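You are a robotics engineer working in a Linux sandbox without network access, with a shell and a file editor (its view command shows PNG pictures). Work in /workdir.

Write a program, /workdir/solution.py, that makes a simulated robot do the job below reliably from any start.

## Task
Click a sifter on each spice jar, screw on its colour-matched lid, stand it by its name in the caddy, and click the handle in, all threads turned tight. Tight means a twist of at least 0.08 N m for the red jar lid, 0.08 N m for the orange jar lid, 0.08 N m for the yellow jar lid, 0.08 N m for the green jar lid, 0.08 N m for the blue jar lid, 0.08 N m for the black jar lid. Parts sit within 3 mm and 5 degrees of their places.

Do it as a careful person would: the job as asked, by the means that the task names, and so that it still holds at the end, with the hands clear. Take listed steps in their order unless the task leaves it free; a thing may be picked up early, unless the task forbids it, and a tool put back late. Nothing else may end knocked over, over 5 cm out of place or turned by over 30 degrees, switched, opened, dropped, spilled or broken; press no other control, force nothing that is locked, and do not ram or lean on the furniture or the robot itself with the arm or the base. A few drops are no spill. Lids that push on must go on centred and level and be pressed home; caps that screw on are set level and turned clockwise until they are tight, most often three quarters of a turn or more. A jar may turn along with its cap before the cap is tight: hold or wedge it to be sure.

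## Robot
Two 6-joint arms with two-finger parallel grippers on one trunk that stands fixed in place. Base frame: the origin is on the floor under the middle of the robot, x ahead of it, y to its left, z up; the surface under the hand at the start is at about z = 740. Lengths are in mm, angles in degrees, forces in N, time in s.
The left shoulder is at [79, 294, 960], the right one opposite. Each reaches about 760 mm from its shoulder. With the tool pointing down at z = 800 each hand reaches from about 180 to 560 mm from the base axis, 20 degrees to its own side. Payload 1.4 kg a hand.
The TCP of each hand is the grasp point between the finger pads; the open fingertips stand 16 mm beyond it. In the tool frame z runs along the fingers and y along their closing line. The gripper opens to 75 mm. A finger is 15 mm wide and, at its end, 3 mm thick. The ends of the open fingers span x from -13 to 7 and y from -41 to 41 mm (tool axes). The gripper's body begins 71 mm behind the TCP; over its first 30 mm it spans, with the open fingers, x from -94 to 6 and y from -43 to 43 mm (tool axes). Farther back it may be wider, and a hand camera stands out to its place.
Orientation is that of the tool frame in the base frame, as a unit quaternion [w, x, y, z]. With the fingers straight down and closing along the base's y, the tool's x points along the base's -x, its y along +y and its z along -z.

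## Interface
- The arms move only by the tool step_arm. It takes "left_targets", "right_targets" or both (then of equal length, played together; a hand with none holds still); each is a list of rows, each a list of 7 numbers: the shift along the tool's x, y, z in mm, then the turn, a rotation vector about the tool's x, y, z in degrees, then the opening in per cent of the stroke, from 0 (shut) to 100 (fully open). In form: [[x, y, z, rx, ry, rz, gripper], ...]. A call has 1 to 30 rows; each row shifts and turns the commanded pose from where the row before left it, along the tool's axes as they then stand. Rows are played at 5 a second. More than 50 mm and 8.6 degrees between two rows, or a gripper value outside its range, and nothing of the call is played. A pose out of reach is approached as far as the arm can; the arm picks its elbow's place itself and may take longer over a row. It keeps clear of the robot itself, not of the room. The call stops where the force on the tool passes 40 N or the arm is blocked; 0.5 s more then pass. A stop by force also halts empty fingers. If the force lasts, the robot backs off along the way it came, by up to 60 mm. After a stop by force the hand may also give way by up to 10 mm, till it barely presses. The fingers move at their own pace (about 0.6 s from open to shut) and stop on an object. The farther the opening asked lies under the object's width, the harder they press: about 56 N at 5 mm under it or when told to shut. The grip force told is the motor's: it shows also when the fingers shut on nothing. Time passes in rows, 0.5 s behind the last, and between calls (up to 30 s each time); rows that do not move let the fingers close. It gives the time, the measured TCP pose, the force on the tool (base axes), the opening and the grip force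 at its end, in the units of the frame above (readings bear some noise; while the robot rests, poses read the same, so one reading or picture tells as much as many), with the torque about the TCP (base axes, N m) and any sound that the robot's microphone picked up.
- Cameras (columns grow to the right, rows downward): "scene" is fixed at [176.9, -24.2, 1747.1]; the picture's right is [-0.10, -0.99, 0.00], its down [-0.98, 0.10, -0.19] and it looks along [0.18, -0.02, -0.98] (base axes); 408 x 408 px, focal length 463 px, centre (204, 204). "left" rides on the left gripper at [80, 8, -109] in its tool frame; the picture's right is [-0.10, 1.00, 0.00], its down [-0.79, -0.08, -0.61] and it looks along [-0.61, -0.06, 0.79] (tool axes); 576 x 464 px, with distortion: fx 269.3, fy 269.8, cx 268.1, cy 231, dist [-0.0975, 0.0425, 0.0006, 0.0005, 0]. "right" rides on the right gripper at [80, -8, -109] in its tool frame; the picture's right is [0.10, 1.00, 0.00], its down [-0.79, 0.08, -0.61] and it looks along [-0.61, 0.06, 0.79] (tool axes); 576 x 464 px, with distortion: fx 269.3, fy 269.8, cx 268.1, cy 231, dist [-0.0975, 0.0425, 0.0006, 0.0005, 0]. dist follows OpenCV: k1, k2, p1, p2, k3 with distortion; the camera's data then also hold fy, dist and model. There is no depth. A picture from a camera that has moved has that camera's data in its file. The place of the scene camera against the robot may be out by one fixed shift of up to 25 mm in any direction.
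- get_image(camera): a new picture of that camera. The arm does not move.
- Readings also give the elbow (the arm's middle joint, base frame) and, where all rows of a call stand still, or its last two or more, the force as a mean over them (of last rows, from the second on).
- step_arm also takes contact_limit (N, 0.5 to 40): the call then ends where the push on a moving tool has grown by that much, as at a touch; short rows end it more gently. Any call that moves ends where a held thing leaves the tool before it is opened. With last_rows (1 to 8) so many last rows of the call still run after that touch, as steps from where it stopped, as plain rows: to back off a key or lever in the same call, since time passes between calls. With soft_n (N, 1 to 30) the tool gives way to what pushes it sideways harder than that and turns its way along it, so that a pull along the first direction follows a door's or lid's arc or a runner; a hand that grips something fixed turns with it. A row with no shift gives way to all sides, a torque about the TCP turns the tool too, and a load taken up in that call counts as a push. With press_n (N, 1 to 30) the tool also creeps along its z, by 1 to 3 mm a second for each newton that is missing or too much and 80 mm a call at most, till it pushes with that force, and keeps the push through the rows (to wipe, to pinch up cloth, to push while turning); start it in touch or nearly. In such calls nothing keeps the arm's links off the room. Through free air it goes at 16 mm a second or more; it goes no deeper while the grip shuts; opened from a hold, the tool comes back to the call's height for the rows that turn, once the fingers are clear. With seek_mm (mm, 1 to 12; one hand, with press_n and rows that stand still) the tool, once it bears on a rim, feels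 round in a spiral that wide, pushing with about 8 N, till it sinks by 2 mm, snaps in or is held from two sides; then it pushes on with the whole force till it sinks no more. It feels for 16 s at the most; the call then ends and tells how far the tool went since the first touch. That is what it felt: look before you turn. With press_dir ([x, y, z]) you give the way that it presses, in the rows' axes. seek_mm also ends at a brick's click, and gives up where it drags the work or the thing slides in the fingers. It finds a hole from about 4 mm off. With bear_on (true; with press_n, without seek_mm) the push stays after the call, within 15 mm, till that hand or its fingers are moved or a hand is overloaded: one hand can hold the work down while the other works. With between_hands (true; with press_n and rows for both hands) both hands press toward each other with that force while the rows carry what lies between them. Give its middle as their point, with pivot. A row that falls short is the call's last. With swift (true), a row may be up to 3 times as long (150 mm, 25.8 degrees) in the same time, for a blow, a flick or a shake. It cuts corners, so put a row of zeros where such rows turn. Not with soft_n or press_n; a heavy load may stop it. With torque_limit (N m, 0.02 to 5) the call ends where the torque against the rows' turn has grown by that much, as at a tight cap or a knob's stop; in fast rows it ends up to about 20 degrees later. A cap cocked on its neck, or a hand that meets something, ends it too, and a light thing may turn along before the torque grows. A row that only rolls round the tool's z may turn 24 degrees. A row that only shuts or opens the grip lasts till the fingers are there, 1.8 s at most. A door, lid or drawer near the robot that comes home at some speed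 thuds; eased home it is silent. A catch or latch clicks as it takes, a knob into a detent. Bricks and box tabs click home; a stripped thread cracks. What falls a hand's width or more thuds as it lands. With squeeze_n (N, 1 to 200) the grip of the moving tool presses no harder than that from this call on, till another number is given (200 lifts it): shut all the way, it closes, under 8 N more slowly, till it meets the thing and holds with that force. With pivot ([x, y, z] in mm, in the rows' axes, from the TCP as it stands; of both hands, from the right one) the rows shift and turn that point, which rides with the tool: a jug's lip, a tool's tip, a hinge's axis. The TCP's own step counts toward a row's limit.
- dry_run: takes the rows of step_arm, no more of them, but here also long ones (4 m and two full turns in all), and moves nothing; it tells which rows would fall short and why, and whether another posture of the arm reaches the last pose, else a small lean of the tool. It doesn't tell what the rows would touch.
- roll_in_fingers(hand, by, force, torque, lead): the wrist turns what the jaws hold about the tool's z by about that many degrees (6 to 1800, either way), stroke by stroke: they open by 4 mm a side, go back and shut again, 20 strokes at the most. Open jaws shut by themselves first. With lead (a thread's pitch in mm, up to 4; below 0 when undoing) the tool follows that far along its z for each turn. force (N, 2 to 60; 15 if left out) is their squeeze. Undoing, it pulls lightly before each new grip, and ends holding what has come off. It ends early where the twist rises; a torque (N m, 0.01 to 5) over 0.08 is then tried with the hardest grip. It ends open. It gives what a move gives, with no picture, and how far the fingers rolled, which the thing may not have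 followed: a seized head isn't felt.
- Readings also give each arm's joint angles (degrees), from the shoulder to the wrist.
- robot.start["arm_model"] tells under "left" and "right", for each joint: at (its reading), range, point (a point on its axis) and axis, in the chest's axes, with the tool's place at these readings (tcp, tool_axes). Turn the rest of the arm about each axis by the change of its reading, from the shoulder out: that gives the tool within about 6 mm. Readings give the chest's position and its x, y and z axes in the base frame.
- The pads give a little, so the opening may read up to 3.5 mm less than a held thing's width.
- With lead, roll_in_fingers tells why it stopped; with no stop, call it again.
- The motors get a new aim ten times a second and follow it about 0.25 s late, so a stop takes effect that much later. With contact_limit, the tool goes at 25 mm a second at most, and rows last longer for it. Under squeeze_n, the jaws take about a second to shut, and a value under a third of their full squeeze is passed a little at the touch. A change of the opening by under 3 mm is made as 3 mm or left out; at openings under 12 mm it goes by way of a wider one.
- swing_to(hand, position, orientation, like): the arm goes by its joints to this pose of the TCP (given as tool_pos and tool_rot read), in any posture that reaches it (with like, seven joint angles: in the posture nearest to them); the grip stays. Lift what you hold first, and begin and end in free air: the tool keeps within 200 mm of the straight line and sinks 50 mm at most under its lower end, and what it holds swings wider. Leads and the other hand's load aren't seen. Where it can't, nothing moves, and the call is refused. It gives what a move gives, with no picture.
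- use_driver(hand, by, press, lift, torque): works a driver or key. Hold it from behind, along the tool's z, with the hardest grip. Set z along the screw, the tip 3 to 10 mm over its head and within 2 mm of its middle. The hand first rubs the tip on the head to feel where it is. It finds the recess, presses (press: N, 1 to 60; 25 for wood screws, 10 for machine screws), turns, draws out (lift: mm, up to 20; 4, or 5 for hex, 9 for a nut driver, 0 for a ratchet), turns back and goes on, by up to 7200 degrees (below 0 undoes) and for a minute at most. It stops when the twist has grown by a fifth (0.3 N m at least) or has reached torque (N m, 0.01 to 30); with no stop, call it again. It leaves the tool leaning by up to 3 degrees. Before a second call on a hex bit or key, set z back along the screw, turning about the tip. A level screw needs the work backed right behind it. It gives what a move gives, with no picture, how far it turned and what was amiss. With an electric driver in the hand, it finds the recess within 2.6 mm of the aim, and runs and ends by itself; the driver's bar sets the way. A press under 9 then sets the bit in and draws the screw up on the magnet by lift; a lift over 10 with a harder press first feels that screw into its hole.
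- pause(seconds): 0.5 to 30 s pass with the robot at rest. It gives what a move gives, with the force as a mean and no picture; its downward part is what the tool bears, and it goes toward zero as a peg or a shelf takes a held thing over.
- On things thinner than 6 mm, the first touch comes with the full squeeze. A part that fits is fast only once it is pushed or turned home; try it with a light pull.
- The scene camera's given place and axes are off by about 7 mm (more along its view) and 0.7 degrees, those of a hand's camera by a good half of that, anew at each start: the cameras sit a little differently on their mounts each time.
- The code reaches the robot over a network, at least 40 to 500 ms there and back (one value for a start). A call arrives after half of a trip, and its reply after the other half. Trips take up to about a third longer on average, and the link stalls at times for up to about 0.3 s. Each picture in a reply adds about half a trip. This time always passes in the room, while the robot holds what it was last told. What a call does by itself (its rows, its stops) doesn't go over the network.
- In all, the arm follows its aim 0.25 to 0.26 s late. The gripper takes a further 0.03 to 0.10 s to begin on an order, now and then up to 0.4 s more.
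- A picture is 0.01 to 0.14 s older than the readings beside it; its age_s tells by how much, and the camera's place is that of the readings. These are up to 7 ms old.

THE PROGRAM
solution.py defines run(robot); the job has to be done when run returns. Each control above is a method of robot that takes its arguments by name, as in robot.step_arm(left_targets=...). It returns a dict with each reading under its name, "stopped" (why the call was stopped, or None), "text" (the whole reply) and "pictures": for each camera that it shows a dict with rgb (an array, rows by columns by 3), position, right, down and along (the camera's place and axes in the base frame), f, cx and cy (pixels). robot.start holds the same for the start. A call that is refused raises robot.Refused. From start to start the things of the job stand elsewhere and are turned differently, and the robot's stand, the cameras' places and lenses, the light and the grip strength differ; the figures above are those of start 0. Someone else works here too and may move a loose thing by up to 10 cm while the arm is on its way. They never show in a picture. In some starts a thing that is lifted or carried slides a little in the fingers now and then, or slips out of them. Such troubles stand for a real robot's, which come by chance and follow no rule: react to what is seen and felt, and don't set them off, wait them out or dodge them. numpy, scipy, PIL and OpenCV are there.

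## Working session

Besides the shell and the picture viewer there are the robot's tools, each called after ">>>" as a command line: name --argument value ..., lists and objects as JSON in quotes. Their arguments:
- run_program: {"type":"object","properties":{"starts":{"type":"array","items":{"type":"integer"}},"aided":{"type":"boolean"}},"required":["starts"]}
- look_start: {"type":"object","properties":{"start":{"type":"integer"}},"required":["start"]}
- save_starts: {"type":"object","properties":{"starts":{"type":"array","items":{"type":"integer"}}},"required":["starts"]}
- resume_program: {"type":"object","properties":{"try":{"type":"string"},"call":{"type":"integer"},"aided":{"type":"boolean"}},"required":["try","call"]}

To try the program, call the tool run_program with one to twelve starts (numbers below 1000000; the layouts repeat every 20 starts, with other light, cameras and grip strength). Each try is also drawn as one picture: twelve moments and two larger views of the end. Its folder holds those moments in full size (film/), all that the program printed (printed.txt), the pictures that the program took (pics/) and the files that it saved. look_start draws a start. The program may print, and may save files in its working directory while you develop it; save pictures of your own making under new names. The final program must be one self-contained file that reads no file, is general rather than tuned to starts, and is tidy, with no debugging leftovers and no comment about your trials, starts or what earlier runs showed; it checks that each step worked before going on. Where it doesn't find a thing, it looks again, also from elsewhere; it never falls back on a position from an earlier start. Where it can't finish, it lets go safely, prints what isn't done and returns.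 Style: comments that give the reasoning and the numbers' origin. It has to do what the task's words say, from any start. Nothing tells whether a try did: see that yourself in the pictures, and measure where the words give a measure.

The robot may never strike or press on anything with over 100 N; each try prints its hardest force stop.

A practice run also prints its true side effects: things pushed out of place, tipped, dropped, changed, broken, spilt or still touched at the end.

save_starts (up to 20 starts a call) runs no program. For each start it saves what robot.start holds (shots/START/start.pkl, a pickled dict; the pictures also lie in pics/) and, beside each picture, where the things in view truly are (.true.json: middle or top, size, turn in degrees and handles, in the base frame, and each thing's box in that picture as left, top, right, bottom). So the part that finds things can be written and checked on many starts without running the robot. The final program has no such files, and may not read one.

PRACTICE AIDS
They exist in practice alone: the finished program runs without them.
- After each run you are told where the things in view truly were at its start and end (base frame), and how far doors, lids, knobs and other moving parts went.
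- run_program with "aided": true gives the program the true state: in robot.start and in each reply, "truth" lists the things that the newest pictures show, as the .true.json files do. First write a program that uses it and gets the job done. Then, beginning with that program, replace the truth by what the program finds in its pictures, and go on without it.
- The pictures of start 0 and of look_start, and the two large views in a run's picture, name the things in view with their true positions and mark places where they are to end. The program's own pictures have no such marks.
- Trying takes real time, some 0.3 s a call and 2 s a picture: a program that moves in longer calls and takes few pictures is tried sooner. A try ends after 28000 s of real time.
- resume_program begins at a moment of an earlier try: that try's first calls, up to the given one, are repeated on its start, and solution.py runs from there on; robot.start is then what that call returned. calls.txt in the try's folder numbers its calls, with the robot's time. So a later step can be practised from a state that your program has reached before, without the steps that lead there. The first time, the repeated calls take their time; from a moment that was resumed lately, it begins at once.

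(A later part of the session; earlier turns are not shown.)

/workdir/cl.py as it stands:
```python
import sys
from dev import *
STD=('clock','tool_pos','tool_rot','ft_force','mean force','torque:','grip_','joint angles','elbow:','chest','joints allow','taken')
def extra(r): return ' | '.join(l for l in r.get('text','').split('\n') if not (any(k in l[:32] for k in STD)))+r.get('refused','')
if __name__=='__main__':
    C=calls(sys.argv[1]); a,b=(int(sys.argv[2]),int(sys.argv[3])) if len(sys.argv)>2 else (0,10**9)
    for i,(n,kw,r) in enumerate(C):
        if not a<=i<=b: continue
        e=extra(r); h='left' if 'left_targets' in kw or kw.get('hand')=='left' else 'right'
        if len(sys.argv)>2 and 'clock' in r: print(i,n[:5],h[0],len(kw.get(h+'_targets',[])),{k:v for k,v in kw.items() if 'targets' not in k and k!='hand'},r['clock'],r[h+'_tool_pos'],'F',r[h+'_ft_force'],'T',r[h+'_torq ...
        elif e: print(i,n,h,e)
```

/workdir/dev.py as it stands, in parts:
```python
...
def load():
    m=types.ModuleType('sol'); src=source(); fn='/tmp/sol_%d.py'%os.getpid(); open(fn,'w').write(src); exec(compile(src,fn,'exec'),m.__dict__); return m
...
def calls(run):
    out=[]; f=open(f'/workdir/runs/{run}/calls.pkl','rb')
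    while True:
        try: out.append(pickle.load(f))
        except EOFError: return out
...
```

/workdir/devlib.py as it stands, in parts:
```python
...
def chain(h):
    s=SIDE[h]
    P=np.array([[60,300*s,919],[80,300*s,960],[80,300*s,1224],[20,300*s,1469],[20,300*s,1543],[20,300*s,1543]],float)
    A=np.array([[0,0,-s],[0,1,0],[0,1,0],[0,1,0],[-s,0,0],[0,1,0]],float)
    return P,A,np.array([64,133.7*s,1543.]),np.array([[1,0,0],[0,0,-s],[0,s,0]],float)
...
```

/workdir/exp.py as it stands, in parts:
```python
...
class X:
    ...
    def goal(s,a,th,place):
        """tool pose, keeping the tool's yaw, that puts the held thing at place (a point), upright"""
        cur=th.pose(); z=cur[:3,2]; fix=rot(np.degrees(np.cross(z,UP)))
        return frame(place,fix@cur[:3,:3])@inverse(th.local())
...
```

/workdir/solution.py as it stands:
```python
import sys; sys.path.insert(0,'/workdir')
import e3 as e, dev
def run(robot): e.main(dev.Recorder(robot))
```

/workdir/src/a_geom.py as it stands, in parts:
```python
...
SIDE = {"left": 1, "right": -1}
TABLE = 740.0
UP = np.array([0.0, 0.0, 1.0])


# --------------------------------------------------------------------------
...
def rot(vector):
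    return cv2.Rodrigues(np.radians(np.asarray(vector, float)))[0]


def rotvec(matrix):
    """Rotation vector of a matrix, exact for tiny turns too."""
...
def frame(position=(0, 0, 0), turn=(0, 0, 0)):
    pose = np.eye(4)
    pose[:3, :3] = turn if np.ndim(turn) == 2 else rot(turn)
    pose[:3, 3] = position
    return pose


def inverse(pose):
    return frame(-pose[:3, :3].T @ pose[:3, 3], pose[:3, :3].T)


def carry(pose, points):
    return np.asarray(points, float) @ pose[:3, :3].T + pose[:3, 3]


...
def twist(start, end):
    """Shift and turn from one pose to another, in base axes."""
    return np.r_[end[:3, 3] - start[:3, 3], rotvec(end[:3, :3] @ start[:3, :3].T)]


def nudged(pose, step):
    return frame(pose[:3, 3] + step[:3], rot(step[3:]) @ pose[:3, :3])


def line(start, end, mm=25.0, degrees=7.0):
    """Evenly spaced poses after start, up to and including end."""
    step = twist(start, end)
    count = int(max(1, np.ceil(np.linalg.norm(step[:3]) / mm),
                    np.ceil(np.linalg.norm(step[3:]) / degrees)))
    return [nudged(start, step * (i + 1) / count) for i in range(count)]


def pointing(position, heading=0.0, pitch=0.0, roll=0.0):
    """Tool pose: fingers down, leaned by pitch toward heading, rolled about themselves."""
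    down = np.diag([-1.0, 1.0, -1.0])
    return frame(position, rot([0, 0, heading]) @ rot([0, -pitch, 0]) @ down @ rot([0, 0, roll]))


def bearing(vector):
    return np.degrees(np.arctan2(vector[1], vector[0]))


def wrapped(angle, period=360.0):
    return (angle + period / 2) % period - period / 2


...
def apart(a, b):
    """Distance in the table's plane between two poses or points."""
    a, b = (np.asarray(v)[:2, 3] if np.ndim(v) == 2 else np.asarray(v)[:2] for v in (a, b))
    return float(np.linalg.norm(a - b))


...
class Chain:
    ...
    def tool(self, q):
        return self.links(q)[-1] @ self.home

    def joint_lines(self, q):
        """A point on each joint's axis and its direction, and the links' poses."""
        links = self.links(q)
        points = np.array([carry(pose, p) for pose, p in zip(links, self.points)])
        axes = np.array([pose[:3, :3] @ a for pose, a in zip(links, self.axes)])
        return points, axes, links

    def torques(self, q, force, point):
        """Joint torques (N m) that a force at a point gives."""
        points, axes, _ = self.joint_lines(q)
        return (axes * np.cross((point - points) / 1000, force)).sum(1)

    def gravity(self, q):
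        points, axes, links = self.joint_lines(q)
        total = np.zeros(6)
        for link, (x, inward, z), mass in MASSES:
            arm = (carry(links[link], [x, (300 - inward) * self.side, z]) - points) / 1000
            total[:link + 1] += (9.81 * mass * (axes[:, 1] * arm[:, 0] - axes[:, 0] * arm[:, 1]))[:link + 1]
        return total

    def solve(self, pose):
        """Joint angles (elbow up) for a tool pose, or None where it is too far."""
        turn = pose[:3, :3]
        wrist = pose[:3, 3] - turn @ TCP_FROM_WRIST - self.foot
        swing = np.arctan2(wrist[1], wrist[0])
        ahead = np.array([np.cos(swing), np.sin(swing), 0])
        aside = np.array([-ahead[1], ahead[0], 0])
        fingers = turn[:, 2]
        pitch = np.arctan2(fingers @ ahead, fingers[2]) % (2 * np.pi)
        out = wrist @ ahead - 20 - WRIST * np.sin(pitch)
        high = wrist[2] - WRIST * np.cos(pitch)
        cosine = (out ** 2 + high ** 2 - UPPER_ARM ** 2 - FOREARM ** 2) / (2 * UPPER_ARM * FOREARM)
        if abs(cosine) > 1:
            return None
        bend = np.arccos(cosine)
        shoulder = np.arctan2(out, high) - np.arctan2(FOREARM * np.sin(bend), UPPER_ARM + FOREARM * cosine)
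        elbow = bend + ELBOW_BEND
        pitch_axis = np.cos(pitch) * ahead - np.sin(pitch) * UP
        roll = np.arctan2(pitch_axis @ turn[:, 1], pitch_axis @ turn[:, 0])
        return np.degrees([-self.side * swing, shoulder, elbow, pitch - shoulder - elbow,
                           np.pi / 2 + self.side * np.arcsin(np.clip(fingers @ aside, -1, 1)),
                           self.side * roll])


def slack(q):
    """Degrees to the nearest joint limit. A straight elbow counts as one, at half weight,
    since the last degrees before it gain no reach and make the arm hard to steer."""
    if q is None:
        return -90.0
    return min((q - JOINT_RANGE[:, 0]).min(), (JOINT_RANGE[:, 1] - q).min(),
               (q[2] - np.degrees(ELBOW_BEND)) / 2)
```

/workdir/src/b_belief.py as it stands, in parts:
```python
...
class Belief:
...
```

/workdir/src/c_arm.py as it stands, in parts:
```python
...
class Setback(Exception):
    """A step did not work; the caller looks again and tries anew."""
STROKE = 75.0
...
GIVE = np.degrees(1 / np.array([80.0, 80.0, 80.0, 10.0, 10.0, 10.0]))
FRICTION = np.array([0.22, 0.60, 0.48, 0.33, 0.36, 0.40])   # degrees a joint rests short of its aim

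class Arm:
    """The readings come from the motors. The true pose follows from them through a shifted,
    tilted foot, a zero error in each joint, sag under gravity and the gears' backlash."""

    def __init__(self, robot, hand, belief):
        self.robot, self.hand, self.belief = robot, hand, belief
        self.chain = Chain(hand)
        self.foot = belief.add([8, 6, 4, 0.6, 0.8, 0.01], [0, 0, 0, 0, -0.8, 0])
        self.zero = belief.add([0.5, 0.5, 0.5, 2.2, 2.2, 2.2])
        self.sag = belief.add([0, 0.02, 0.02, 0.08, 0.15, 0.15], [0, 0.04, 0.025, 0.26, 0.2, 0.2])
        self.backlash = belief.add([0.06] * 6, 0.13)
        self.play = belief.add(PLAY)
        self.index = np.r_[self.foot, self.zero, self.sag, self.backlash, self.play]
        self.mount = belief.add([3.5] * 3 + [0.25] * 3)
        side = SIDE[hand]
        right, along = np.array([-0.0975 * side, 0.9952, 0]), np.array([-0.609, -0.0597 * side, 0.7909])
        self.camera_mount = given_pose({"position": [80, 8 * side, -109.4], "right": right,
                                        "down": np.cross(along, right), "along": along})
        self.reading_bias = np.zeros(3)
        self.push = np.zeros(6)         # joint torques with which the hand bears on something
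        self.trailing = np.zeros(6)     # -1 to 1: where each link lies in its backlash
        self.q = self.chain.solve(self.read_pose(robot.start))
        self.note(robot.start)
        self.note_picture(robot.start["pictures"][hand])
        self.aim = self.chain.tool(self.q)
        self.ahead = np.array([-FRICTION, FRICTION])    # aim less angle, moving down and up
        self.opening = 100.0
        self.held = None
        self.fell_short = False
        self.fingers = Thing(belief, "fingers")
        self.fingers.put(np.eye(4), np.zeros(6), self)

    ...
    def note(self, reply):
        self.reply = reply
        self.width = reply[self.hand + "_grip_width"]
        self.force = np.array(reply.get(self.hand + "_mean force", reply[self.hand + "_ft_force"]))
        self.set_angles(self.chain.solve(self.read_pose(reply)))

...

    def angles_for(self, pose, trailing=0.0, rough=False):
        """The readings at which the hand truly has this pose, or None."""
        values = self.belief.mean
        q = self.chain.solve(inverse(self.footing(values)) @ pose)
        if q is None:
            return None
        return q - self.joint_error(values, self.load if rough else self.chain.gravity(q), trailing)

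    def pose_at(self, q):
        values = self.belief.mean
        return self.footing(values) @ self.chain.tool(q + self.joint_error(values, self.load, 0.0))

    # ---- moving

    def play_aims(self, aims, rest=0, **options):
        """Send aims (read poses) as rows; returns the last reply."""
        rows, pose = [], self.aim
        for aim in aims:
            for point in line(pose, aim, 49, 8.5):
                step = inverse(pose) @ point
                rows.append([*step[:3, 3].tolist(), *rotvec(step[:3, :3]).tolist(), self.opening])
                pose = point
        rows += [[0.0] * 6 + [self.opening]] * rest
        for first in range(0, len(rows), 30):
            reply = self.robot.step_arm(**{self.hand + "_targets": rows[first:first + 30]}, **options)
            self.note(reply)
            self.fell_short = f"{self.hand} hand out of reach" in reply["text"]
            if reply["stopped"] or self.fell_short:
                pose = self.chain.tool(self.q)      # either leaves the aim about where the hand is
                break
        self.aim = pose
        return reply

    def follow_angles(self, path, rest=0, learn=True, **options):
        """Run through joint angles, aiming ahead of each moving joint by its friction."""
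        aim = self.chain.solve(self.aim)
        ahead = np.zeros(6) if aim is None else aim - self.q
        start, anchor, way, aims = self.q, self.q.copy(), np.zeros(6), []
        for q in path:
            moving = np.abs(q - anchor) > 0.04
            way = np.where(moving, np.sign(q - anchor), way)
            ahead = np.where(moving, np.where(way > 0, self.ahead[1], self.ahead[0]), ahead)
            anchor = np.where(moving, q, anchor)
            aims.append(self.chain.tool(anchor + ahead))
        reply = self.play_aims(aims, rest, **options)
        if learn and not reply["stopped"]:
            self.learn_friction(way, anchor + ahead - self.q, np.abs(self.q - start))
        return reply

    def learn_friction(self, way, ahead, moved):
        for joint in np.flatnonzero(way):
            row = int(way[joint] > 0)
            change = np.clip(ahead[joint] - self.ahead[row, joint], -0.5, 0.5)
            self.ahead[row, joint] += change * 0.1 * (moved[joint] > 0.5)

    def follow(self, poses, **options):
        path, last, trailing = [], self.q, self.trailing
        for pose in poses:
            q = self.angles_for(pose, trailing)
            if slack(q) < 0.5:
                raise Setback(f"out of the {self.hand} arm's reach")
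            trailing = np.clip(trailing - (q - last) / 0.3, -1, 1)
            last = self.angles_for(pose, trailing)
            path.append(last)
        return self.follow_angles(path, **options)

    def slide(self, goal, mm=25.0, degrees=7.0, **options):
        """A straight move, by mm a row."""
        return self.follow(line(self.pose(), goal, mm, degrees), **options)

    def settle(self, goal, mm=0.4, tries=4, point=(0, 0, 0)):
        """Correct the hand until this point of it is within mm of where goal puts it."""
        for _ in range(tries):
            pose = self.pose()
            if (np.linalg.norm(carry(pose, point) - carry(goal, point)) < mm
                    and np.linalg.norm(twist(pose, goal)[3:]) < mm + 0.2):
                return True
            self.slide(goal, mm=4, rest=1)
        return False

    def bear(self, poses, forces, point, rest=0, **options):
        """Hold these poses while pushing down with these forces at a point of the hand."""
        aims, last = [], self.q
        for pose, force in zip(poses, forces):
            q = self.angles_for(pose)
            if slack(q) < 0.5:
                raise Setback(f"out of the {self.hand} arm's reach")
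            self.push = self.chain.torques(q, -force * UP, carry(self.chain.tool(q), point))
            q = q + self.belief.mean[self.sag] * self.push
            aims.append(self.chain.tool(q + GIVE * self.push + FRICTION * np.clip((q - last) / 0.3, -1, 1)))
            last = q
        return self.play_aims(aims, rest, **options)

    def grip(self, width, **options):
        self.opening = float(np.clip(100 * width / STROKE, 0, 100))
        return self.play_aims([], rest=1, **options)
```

View /workdir/v/a.png

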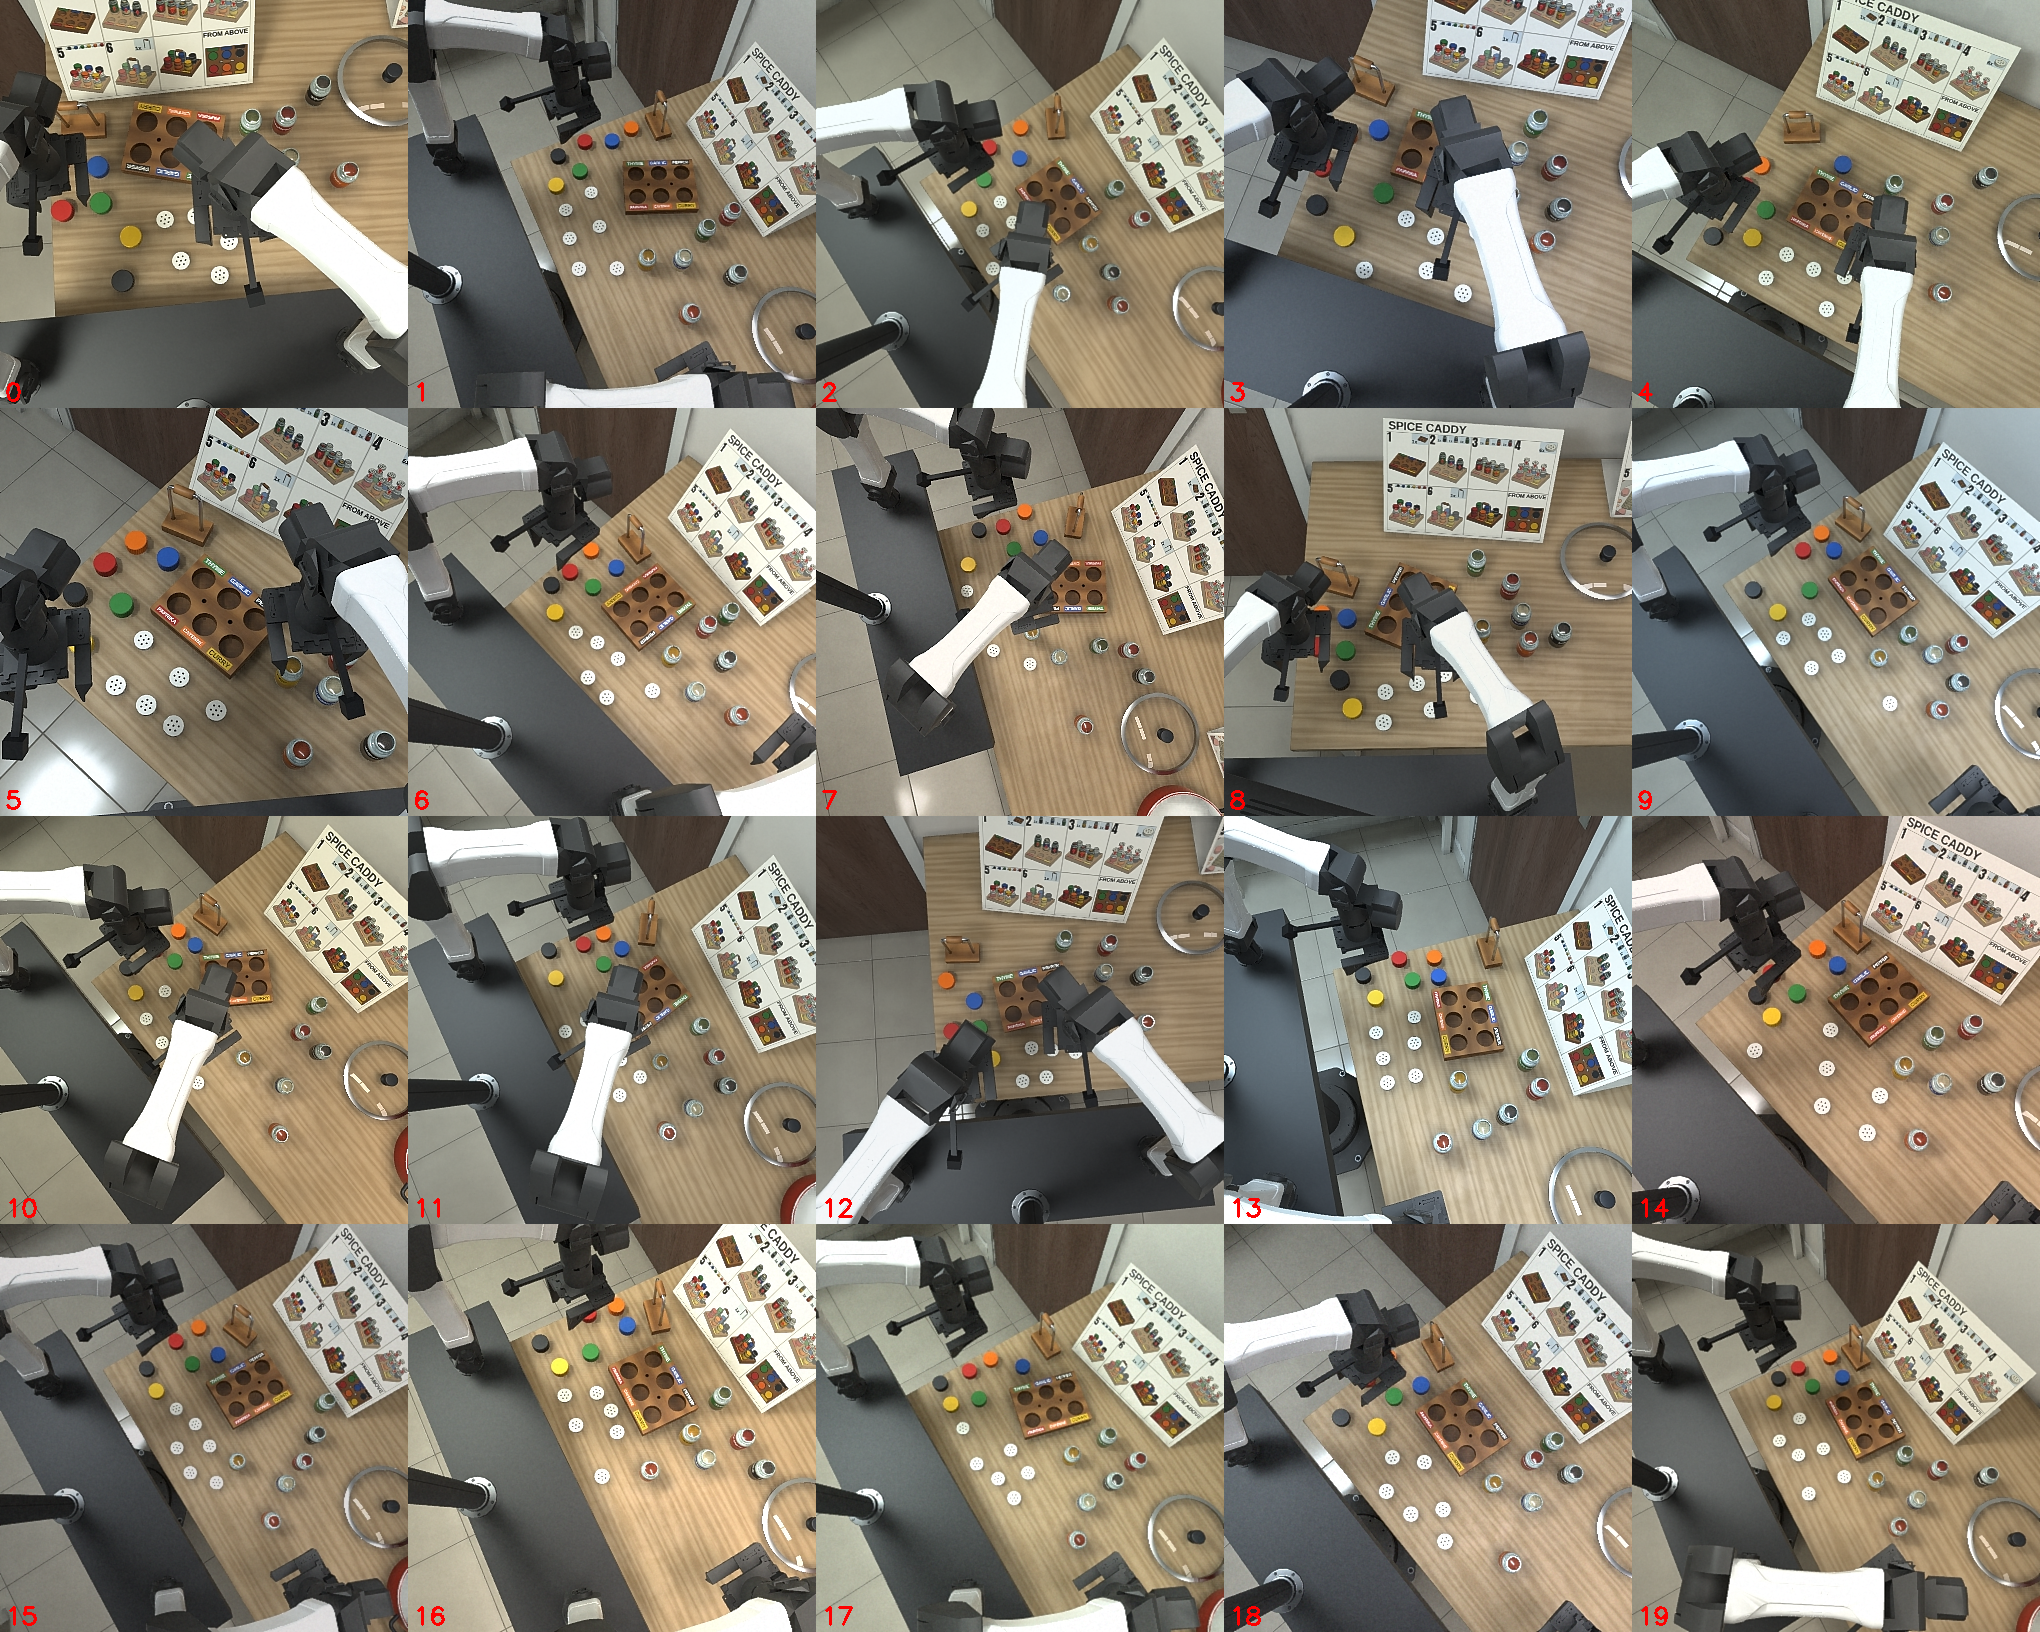

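```bash
cd /workdir && python - <<'E'
p='src/a_geom.py'; s=open(p).read()
a=s.index('def pointing'); b=s.index('def bearing')
s=s[:a]+'''def pointing(position, heading=0.0, pitch=0.0, lean=0.0):
    """Tool pose: fingers down, leaned to the left, pitched forward, turned to heading."""
    return frame(position, rot([0, 0, heading]) @ rot([0, -pitch, 0]) @ rot([lean, 0, 0]) @ DOWN)


def attitude(pose):
    """Heading, pitch and lean of a tool pose."""
    turn = pose[:3, :3] @ DOWN
    return np.degrees([np.arctan2(turn[1, 0], turn[0, 0]), np.arcsin(np.clip(turn[2, 0], -1, 1)),
                       np.arctan2(turn[2, 1], turn[2, 2])])


def level(heading, length=1.0):
    return length * np.array([np.cos(np.radians(heading)), np.sin(np.radians(heading)), 0])


'''+s[b:]
s=s.replace('''UP = np.array([0.0, 0.0, 1.0])
''','''UP = np.array([0.0, 0.0, 1.0])
DOWN = np.diag([-1.0, 1.0, -1.0])       # the tool's axes with the fingers straight down
''')
s=s.replace('''    def solve(self, pose):''','''    def polar(self, pose):
        """Distance and bearing from the arm's foot, height, heading against that bearing, pitch
        and lean. Blending these moves the hand as the arm likes it and keeps a load upright."""
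        swing = bearing(pose[:3, 3] - self.foot)
        heading, pitch, lean = attitude(pose)
        return np.array([apart(pose, self.foot), swing, pose[2, 3], wrapped(heading - swing), pitch, lean])

    def unpolar(self, values):
        out, swing, height, heading, pitch, lean = values
        return pointing([*(self.foot + level(swing, out))[:2], height], swing + heading, pitch, lean)

    def solve(self, pose):''')
open(p,'w').write(s)

p='src/c_arm.py'; s=open(p).read()
s=s[:s.index('    # ---- moving')]+'''    # ---- moving

    def send(self, aims, rest=0, **options):
        """Play aims (joint readings) as rows. Rows are steps, so the aim is kept track of here."""
        rows, pose = [], self.aim
        for aim in aims:
            for point in line(pose, self.chain.tool(aim), 49, 8.5):
                step = inverse(pose) @ point
                rows.append([*step[:3, 3].tolist(), *rotvec(step[:3, :3]).tolist(), self.opening])
                pose = point
        rows += [[0.0] * 6 + [self.opening]] * rest
        self.heard = ""
        for first in range(0, len(rows), 30):
            reply = self.robot.step_arm(**{self.hand + "_targets": rows[first:first + 30]}, **options)
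            self.note(reply)
            self.heard += str(reply.get("heard", ""))
            if reply["stopped"] or f"{self.hand} hand out of reach" in reply["text"]:
                self.push = np.zeros(6)
                self.aim = self.chain.tool(self.q)      # a stop leaves the aim about where the hand is
                raise Setback(f"the {self.hand} arm stopped short: {reply['stopped'] or 'out of reach'}")
        self.aim = pose

    def angles_along(self, poses):
        path, last, trailing = [], self.q, self.trailing
        for pose in poses:
            q = self.angles_for(pose, trailing)
            if slack(q) < 0.5:
                raise Setback(f"out of the {self.hand} arm's reach")
            trailing = np.clip(trailing - (q - last) / 0.3, -1, 1)
            last = self.angles_for(pose, trailing)
            path.append(last)
        return path

    def follow(self, path, rest=0):
        """Run through joint angles, aiming ahead of each moving joint by its friction."""
        start, anchor, way, aims = self.q, self.q, np.zeros(6), []
        for q in path:
            moving = np.abs(q - anchor) > 0.08
            way = np.where(moving, np.sign(q - anchor), way)
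            anchor = np.where(moving, q, anchor)
            aims.append(anchor + way * self.friction + self.droop + GIVE * self.push)
        self.send(aims, rest)
        return way * (np.abs(self.q - start) > 0.5), self.q - anchor

    def glide(self, poses, rest=0):
        """Follow poses in free air, and learn a little from where the joints come to rest."""
        way, past = self.follow(self.angles_along(poses), rest)
        past = np.clip(past, -0.5, 0.5) * (way != 0)
        self.friction = self.friction - 0.06 * way * past
        self.droop = self.droop - 0.06 * past

    def slide(self, goal, mm=20.0):
        """A straight move that starts and ends gently, at about mm a row."""
        start = self.pose()
        step = twist(start, goal)
        rows = max(np.linalg.norm(step[:3]) / mm, np.linalg.norm(step[3:]) / 5)
        self.glide([nudged(start, step * share) for share in eased(rows)])

    def steer(self, goal, point, mm=2.0, rest=0):
        """A short, exact move of a point of the hand. A joint that moves at all sticks and slips
        by a tenth of a degree or two, so only those move that gain more than this puts at risk."""
        wanted = self.angles_along([goal])[0] - self.q
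        points, axes, _ = self.chain.joint_lines(self.q)
        lever = np.radians(np.cross(axes, carry(self.chain.tool(self.q), point) - points))
        effect = np.hstack([lever * [1, 1, 0.5], axes * 0.7]).T     # a degree weighs 0.7 mm
        risk = (effect ** 2).sum(0) * STICKING ** 2
        options = []
        for moving in itertools.product((0, 1), repeat=6):
            step = np.linalg.lstsq(effect * moving, effect @ wanted, rcond=None)[0]
            options.append((np.sum((effect @ (wanted - step)) ** 2) + risk @ moving, step))
        step = min(options, key=lambda option: option[0])[1]
        count = int(np.linalg.norm(step @ lever) / mm) + 2
        self.follow([self.q + step * (i + 1) / count for i in range(count)], rest)

    def miss(self, goal, point):
        return carry(self.pose(), point) - carry(goal, point)

    def settle(self, goal, point, within, tries=5):
        """Correct the hand until this point of it is sideways within so many mm of its goal."""
        for _ in range(tries):
            miss = self.miss(goal, point)
            if np.hypot(*miss[:2]) < within and abs(miss[2]) < 2 * within:
                return
            self.steer(goal, point, rest=1)

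    def bear(self, poses, forces, point, rest=0):
        """Hold these poses while pushing down with these forces at a point of the hand.
        The aims lie beyond the poses by what each joint gives under its share of the force."""
        aims, last = [], self.q
        for pose, force in zip(poses, forces):
            q = self.angles_for(pose)
            if slack(q) < 0.5:
                raise Setback(f"out of the {self.hand} arm's reach")
            self.push = self.chain.torques(q, -force * UP, carry(self.chain.tool(q), point))
            q = q + self.belief.mean[self.sag] * self.push
            aims.append(q + GIVE * self.push + self.droop + self.friction * np.clip((q - last) / 0.5, -1, 1))
            last = q
        self.send(aims, rest)

    def open_to(self, width):
        """Takes effect with the next rows."""
        self.opening = float(np.clip(100 * width / STROKE, 0, 100))

    def grip(self, width, **options):
        self.open_to(width)
        self.send([], rest=1, **options)
'''
s=s.replace("""        self.ahead = np.array([-FRICTION, FRICTION])    # aim less angle, moving down and up
""","""        self.friction, self.droop = FRICTION, np.zeros(6)
""").replace("        self.fell_short = False\n","        self.heard = \"\"\n")
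s=s.replace('''

class Arm:''','''STICKING = np.array([0.08, 0.1, 0.08, 0.12, 0.2, 0.2])      # and how much that scatters


def eased(rows):
    """Shares of a way for each row, slow at both ends."""
    count = int(np.ceil(1.3 * rows)) + 1
    return (1 - np.cos(np.pi * np.arange(1, count + 1) / count)) / 2


class Arm:''')
a=s.index('    def pose_at'); b=s.index('    # ---- moving'); s=s[:a]+s[b:]
s=s.replace("""    def angles_for(self, pose, trailing=0.0, rough=False):""","""    def angles_for(self, pose, trailing=0.0):""").replace("self.load if rough else self.chain.gravity(q)","self.chain.gravity(q)")
open(p,'w').write(s)
E
python - <<'E'
import dev
C=dev.calls('011_start0'); print([k for k in C[25][2].keys()][-6:], C[25][2].get('heard'))
E
cat > e5.py <<'E'
from dev import *
S=load(); globals().update({k:v for k,v in S.__dict__.items() if not k.startswith('__')})
POSES={'right':[((310,-100,960),5,0,0),((430,-110,960),-10,22,10),((330,-290,945),-25,10,-10),((320,-20,940),70,8,15),((400,-130,940),-50,15,-15)],
       'left':[((310,100,960),-15,0,0),((430,130,960),5,22,-10),((300,60,940),55,0,10),((330,170,940),-80,8,15),((420,60,945),-35,25,-15)]}
def main(robot):
    b=Belief(); A={h:Arm(robot,h,b) for h in SIDE}
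    def go(a,g):
        c0,c1=a.chain.polar(a.pose()),a.chain.polar(g); t=twist(a.pose(),g)
        a.glide([a.chain.unpolar(c0+(c1-c0)*u) for u in eased(max(np.linalg.norm(t[:3])/38,np.linalg.norm(t[3:])/6.8))])
    park=lambda a: go(a,pointing([200,480*SIDE[a.hand],1000],50*SIDE[a.hand]))
    park(A['left']); park(A['right']); robot.get_image(camera='scene')
    for h in ('right','left'):
        for p in POSES[h]: go(A[h],pointing(*p)); robot.get_image(camera=h)
        park(A[h])
E
sed -i 's/import e3/import e5/' solution.py; python - <<'E'
from e5 import *
for h in POSES:
    for p in POSES[h]: print(h,Chain(h).solve(pointing(*p)), attitude(pointing(*p)))
E
```

```text
["right joints allow a turn about the tool's z of", 'chest position', 'chest axes', 'heard', 'truth', 'pictures'] snap
right [34.75 18.91 87.   74.09 90.   29.75] [5. 0. 0.]
right [25.59 17.8  89.43 49.06 94.22 32.76] [-10.  22.  10.]
right [  5.77   5.   106.78  64.79 103.69  31.24] [-25.  10. -10.]
right [ 42.83  33.89  69.86  76.17  73.04 -28.21] [70.  8. 15.]
right [ 27.8   38.95  61.73  91.43 107.4   81.65] [-50.  15. -15.]
left [35.86 19.65 86.   74.35 90.   20.86] [-15.   0.   0.]
left [22.4  16.18 91.59 48.18 90.89 25.26] [  5.  22. -10.]
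left [37.36 23.51 86.03 80.44 89.59 92.32] [55.  0. 10.]
left [ 34.4   -1.76 116.41  49.09  94.88 -45.24] [-80.   8.  15.]
left [27.55 24.14 84.99 47.89 71.97 -7.1 ] [-35.  25. -15.]
```

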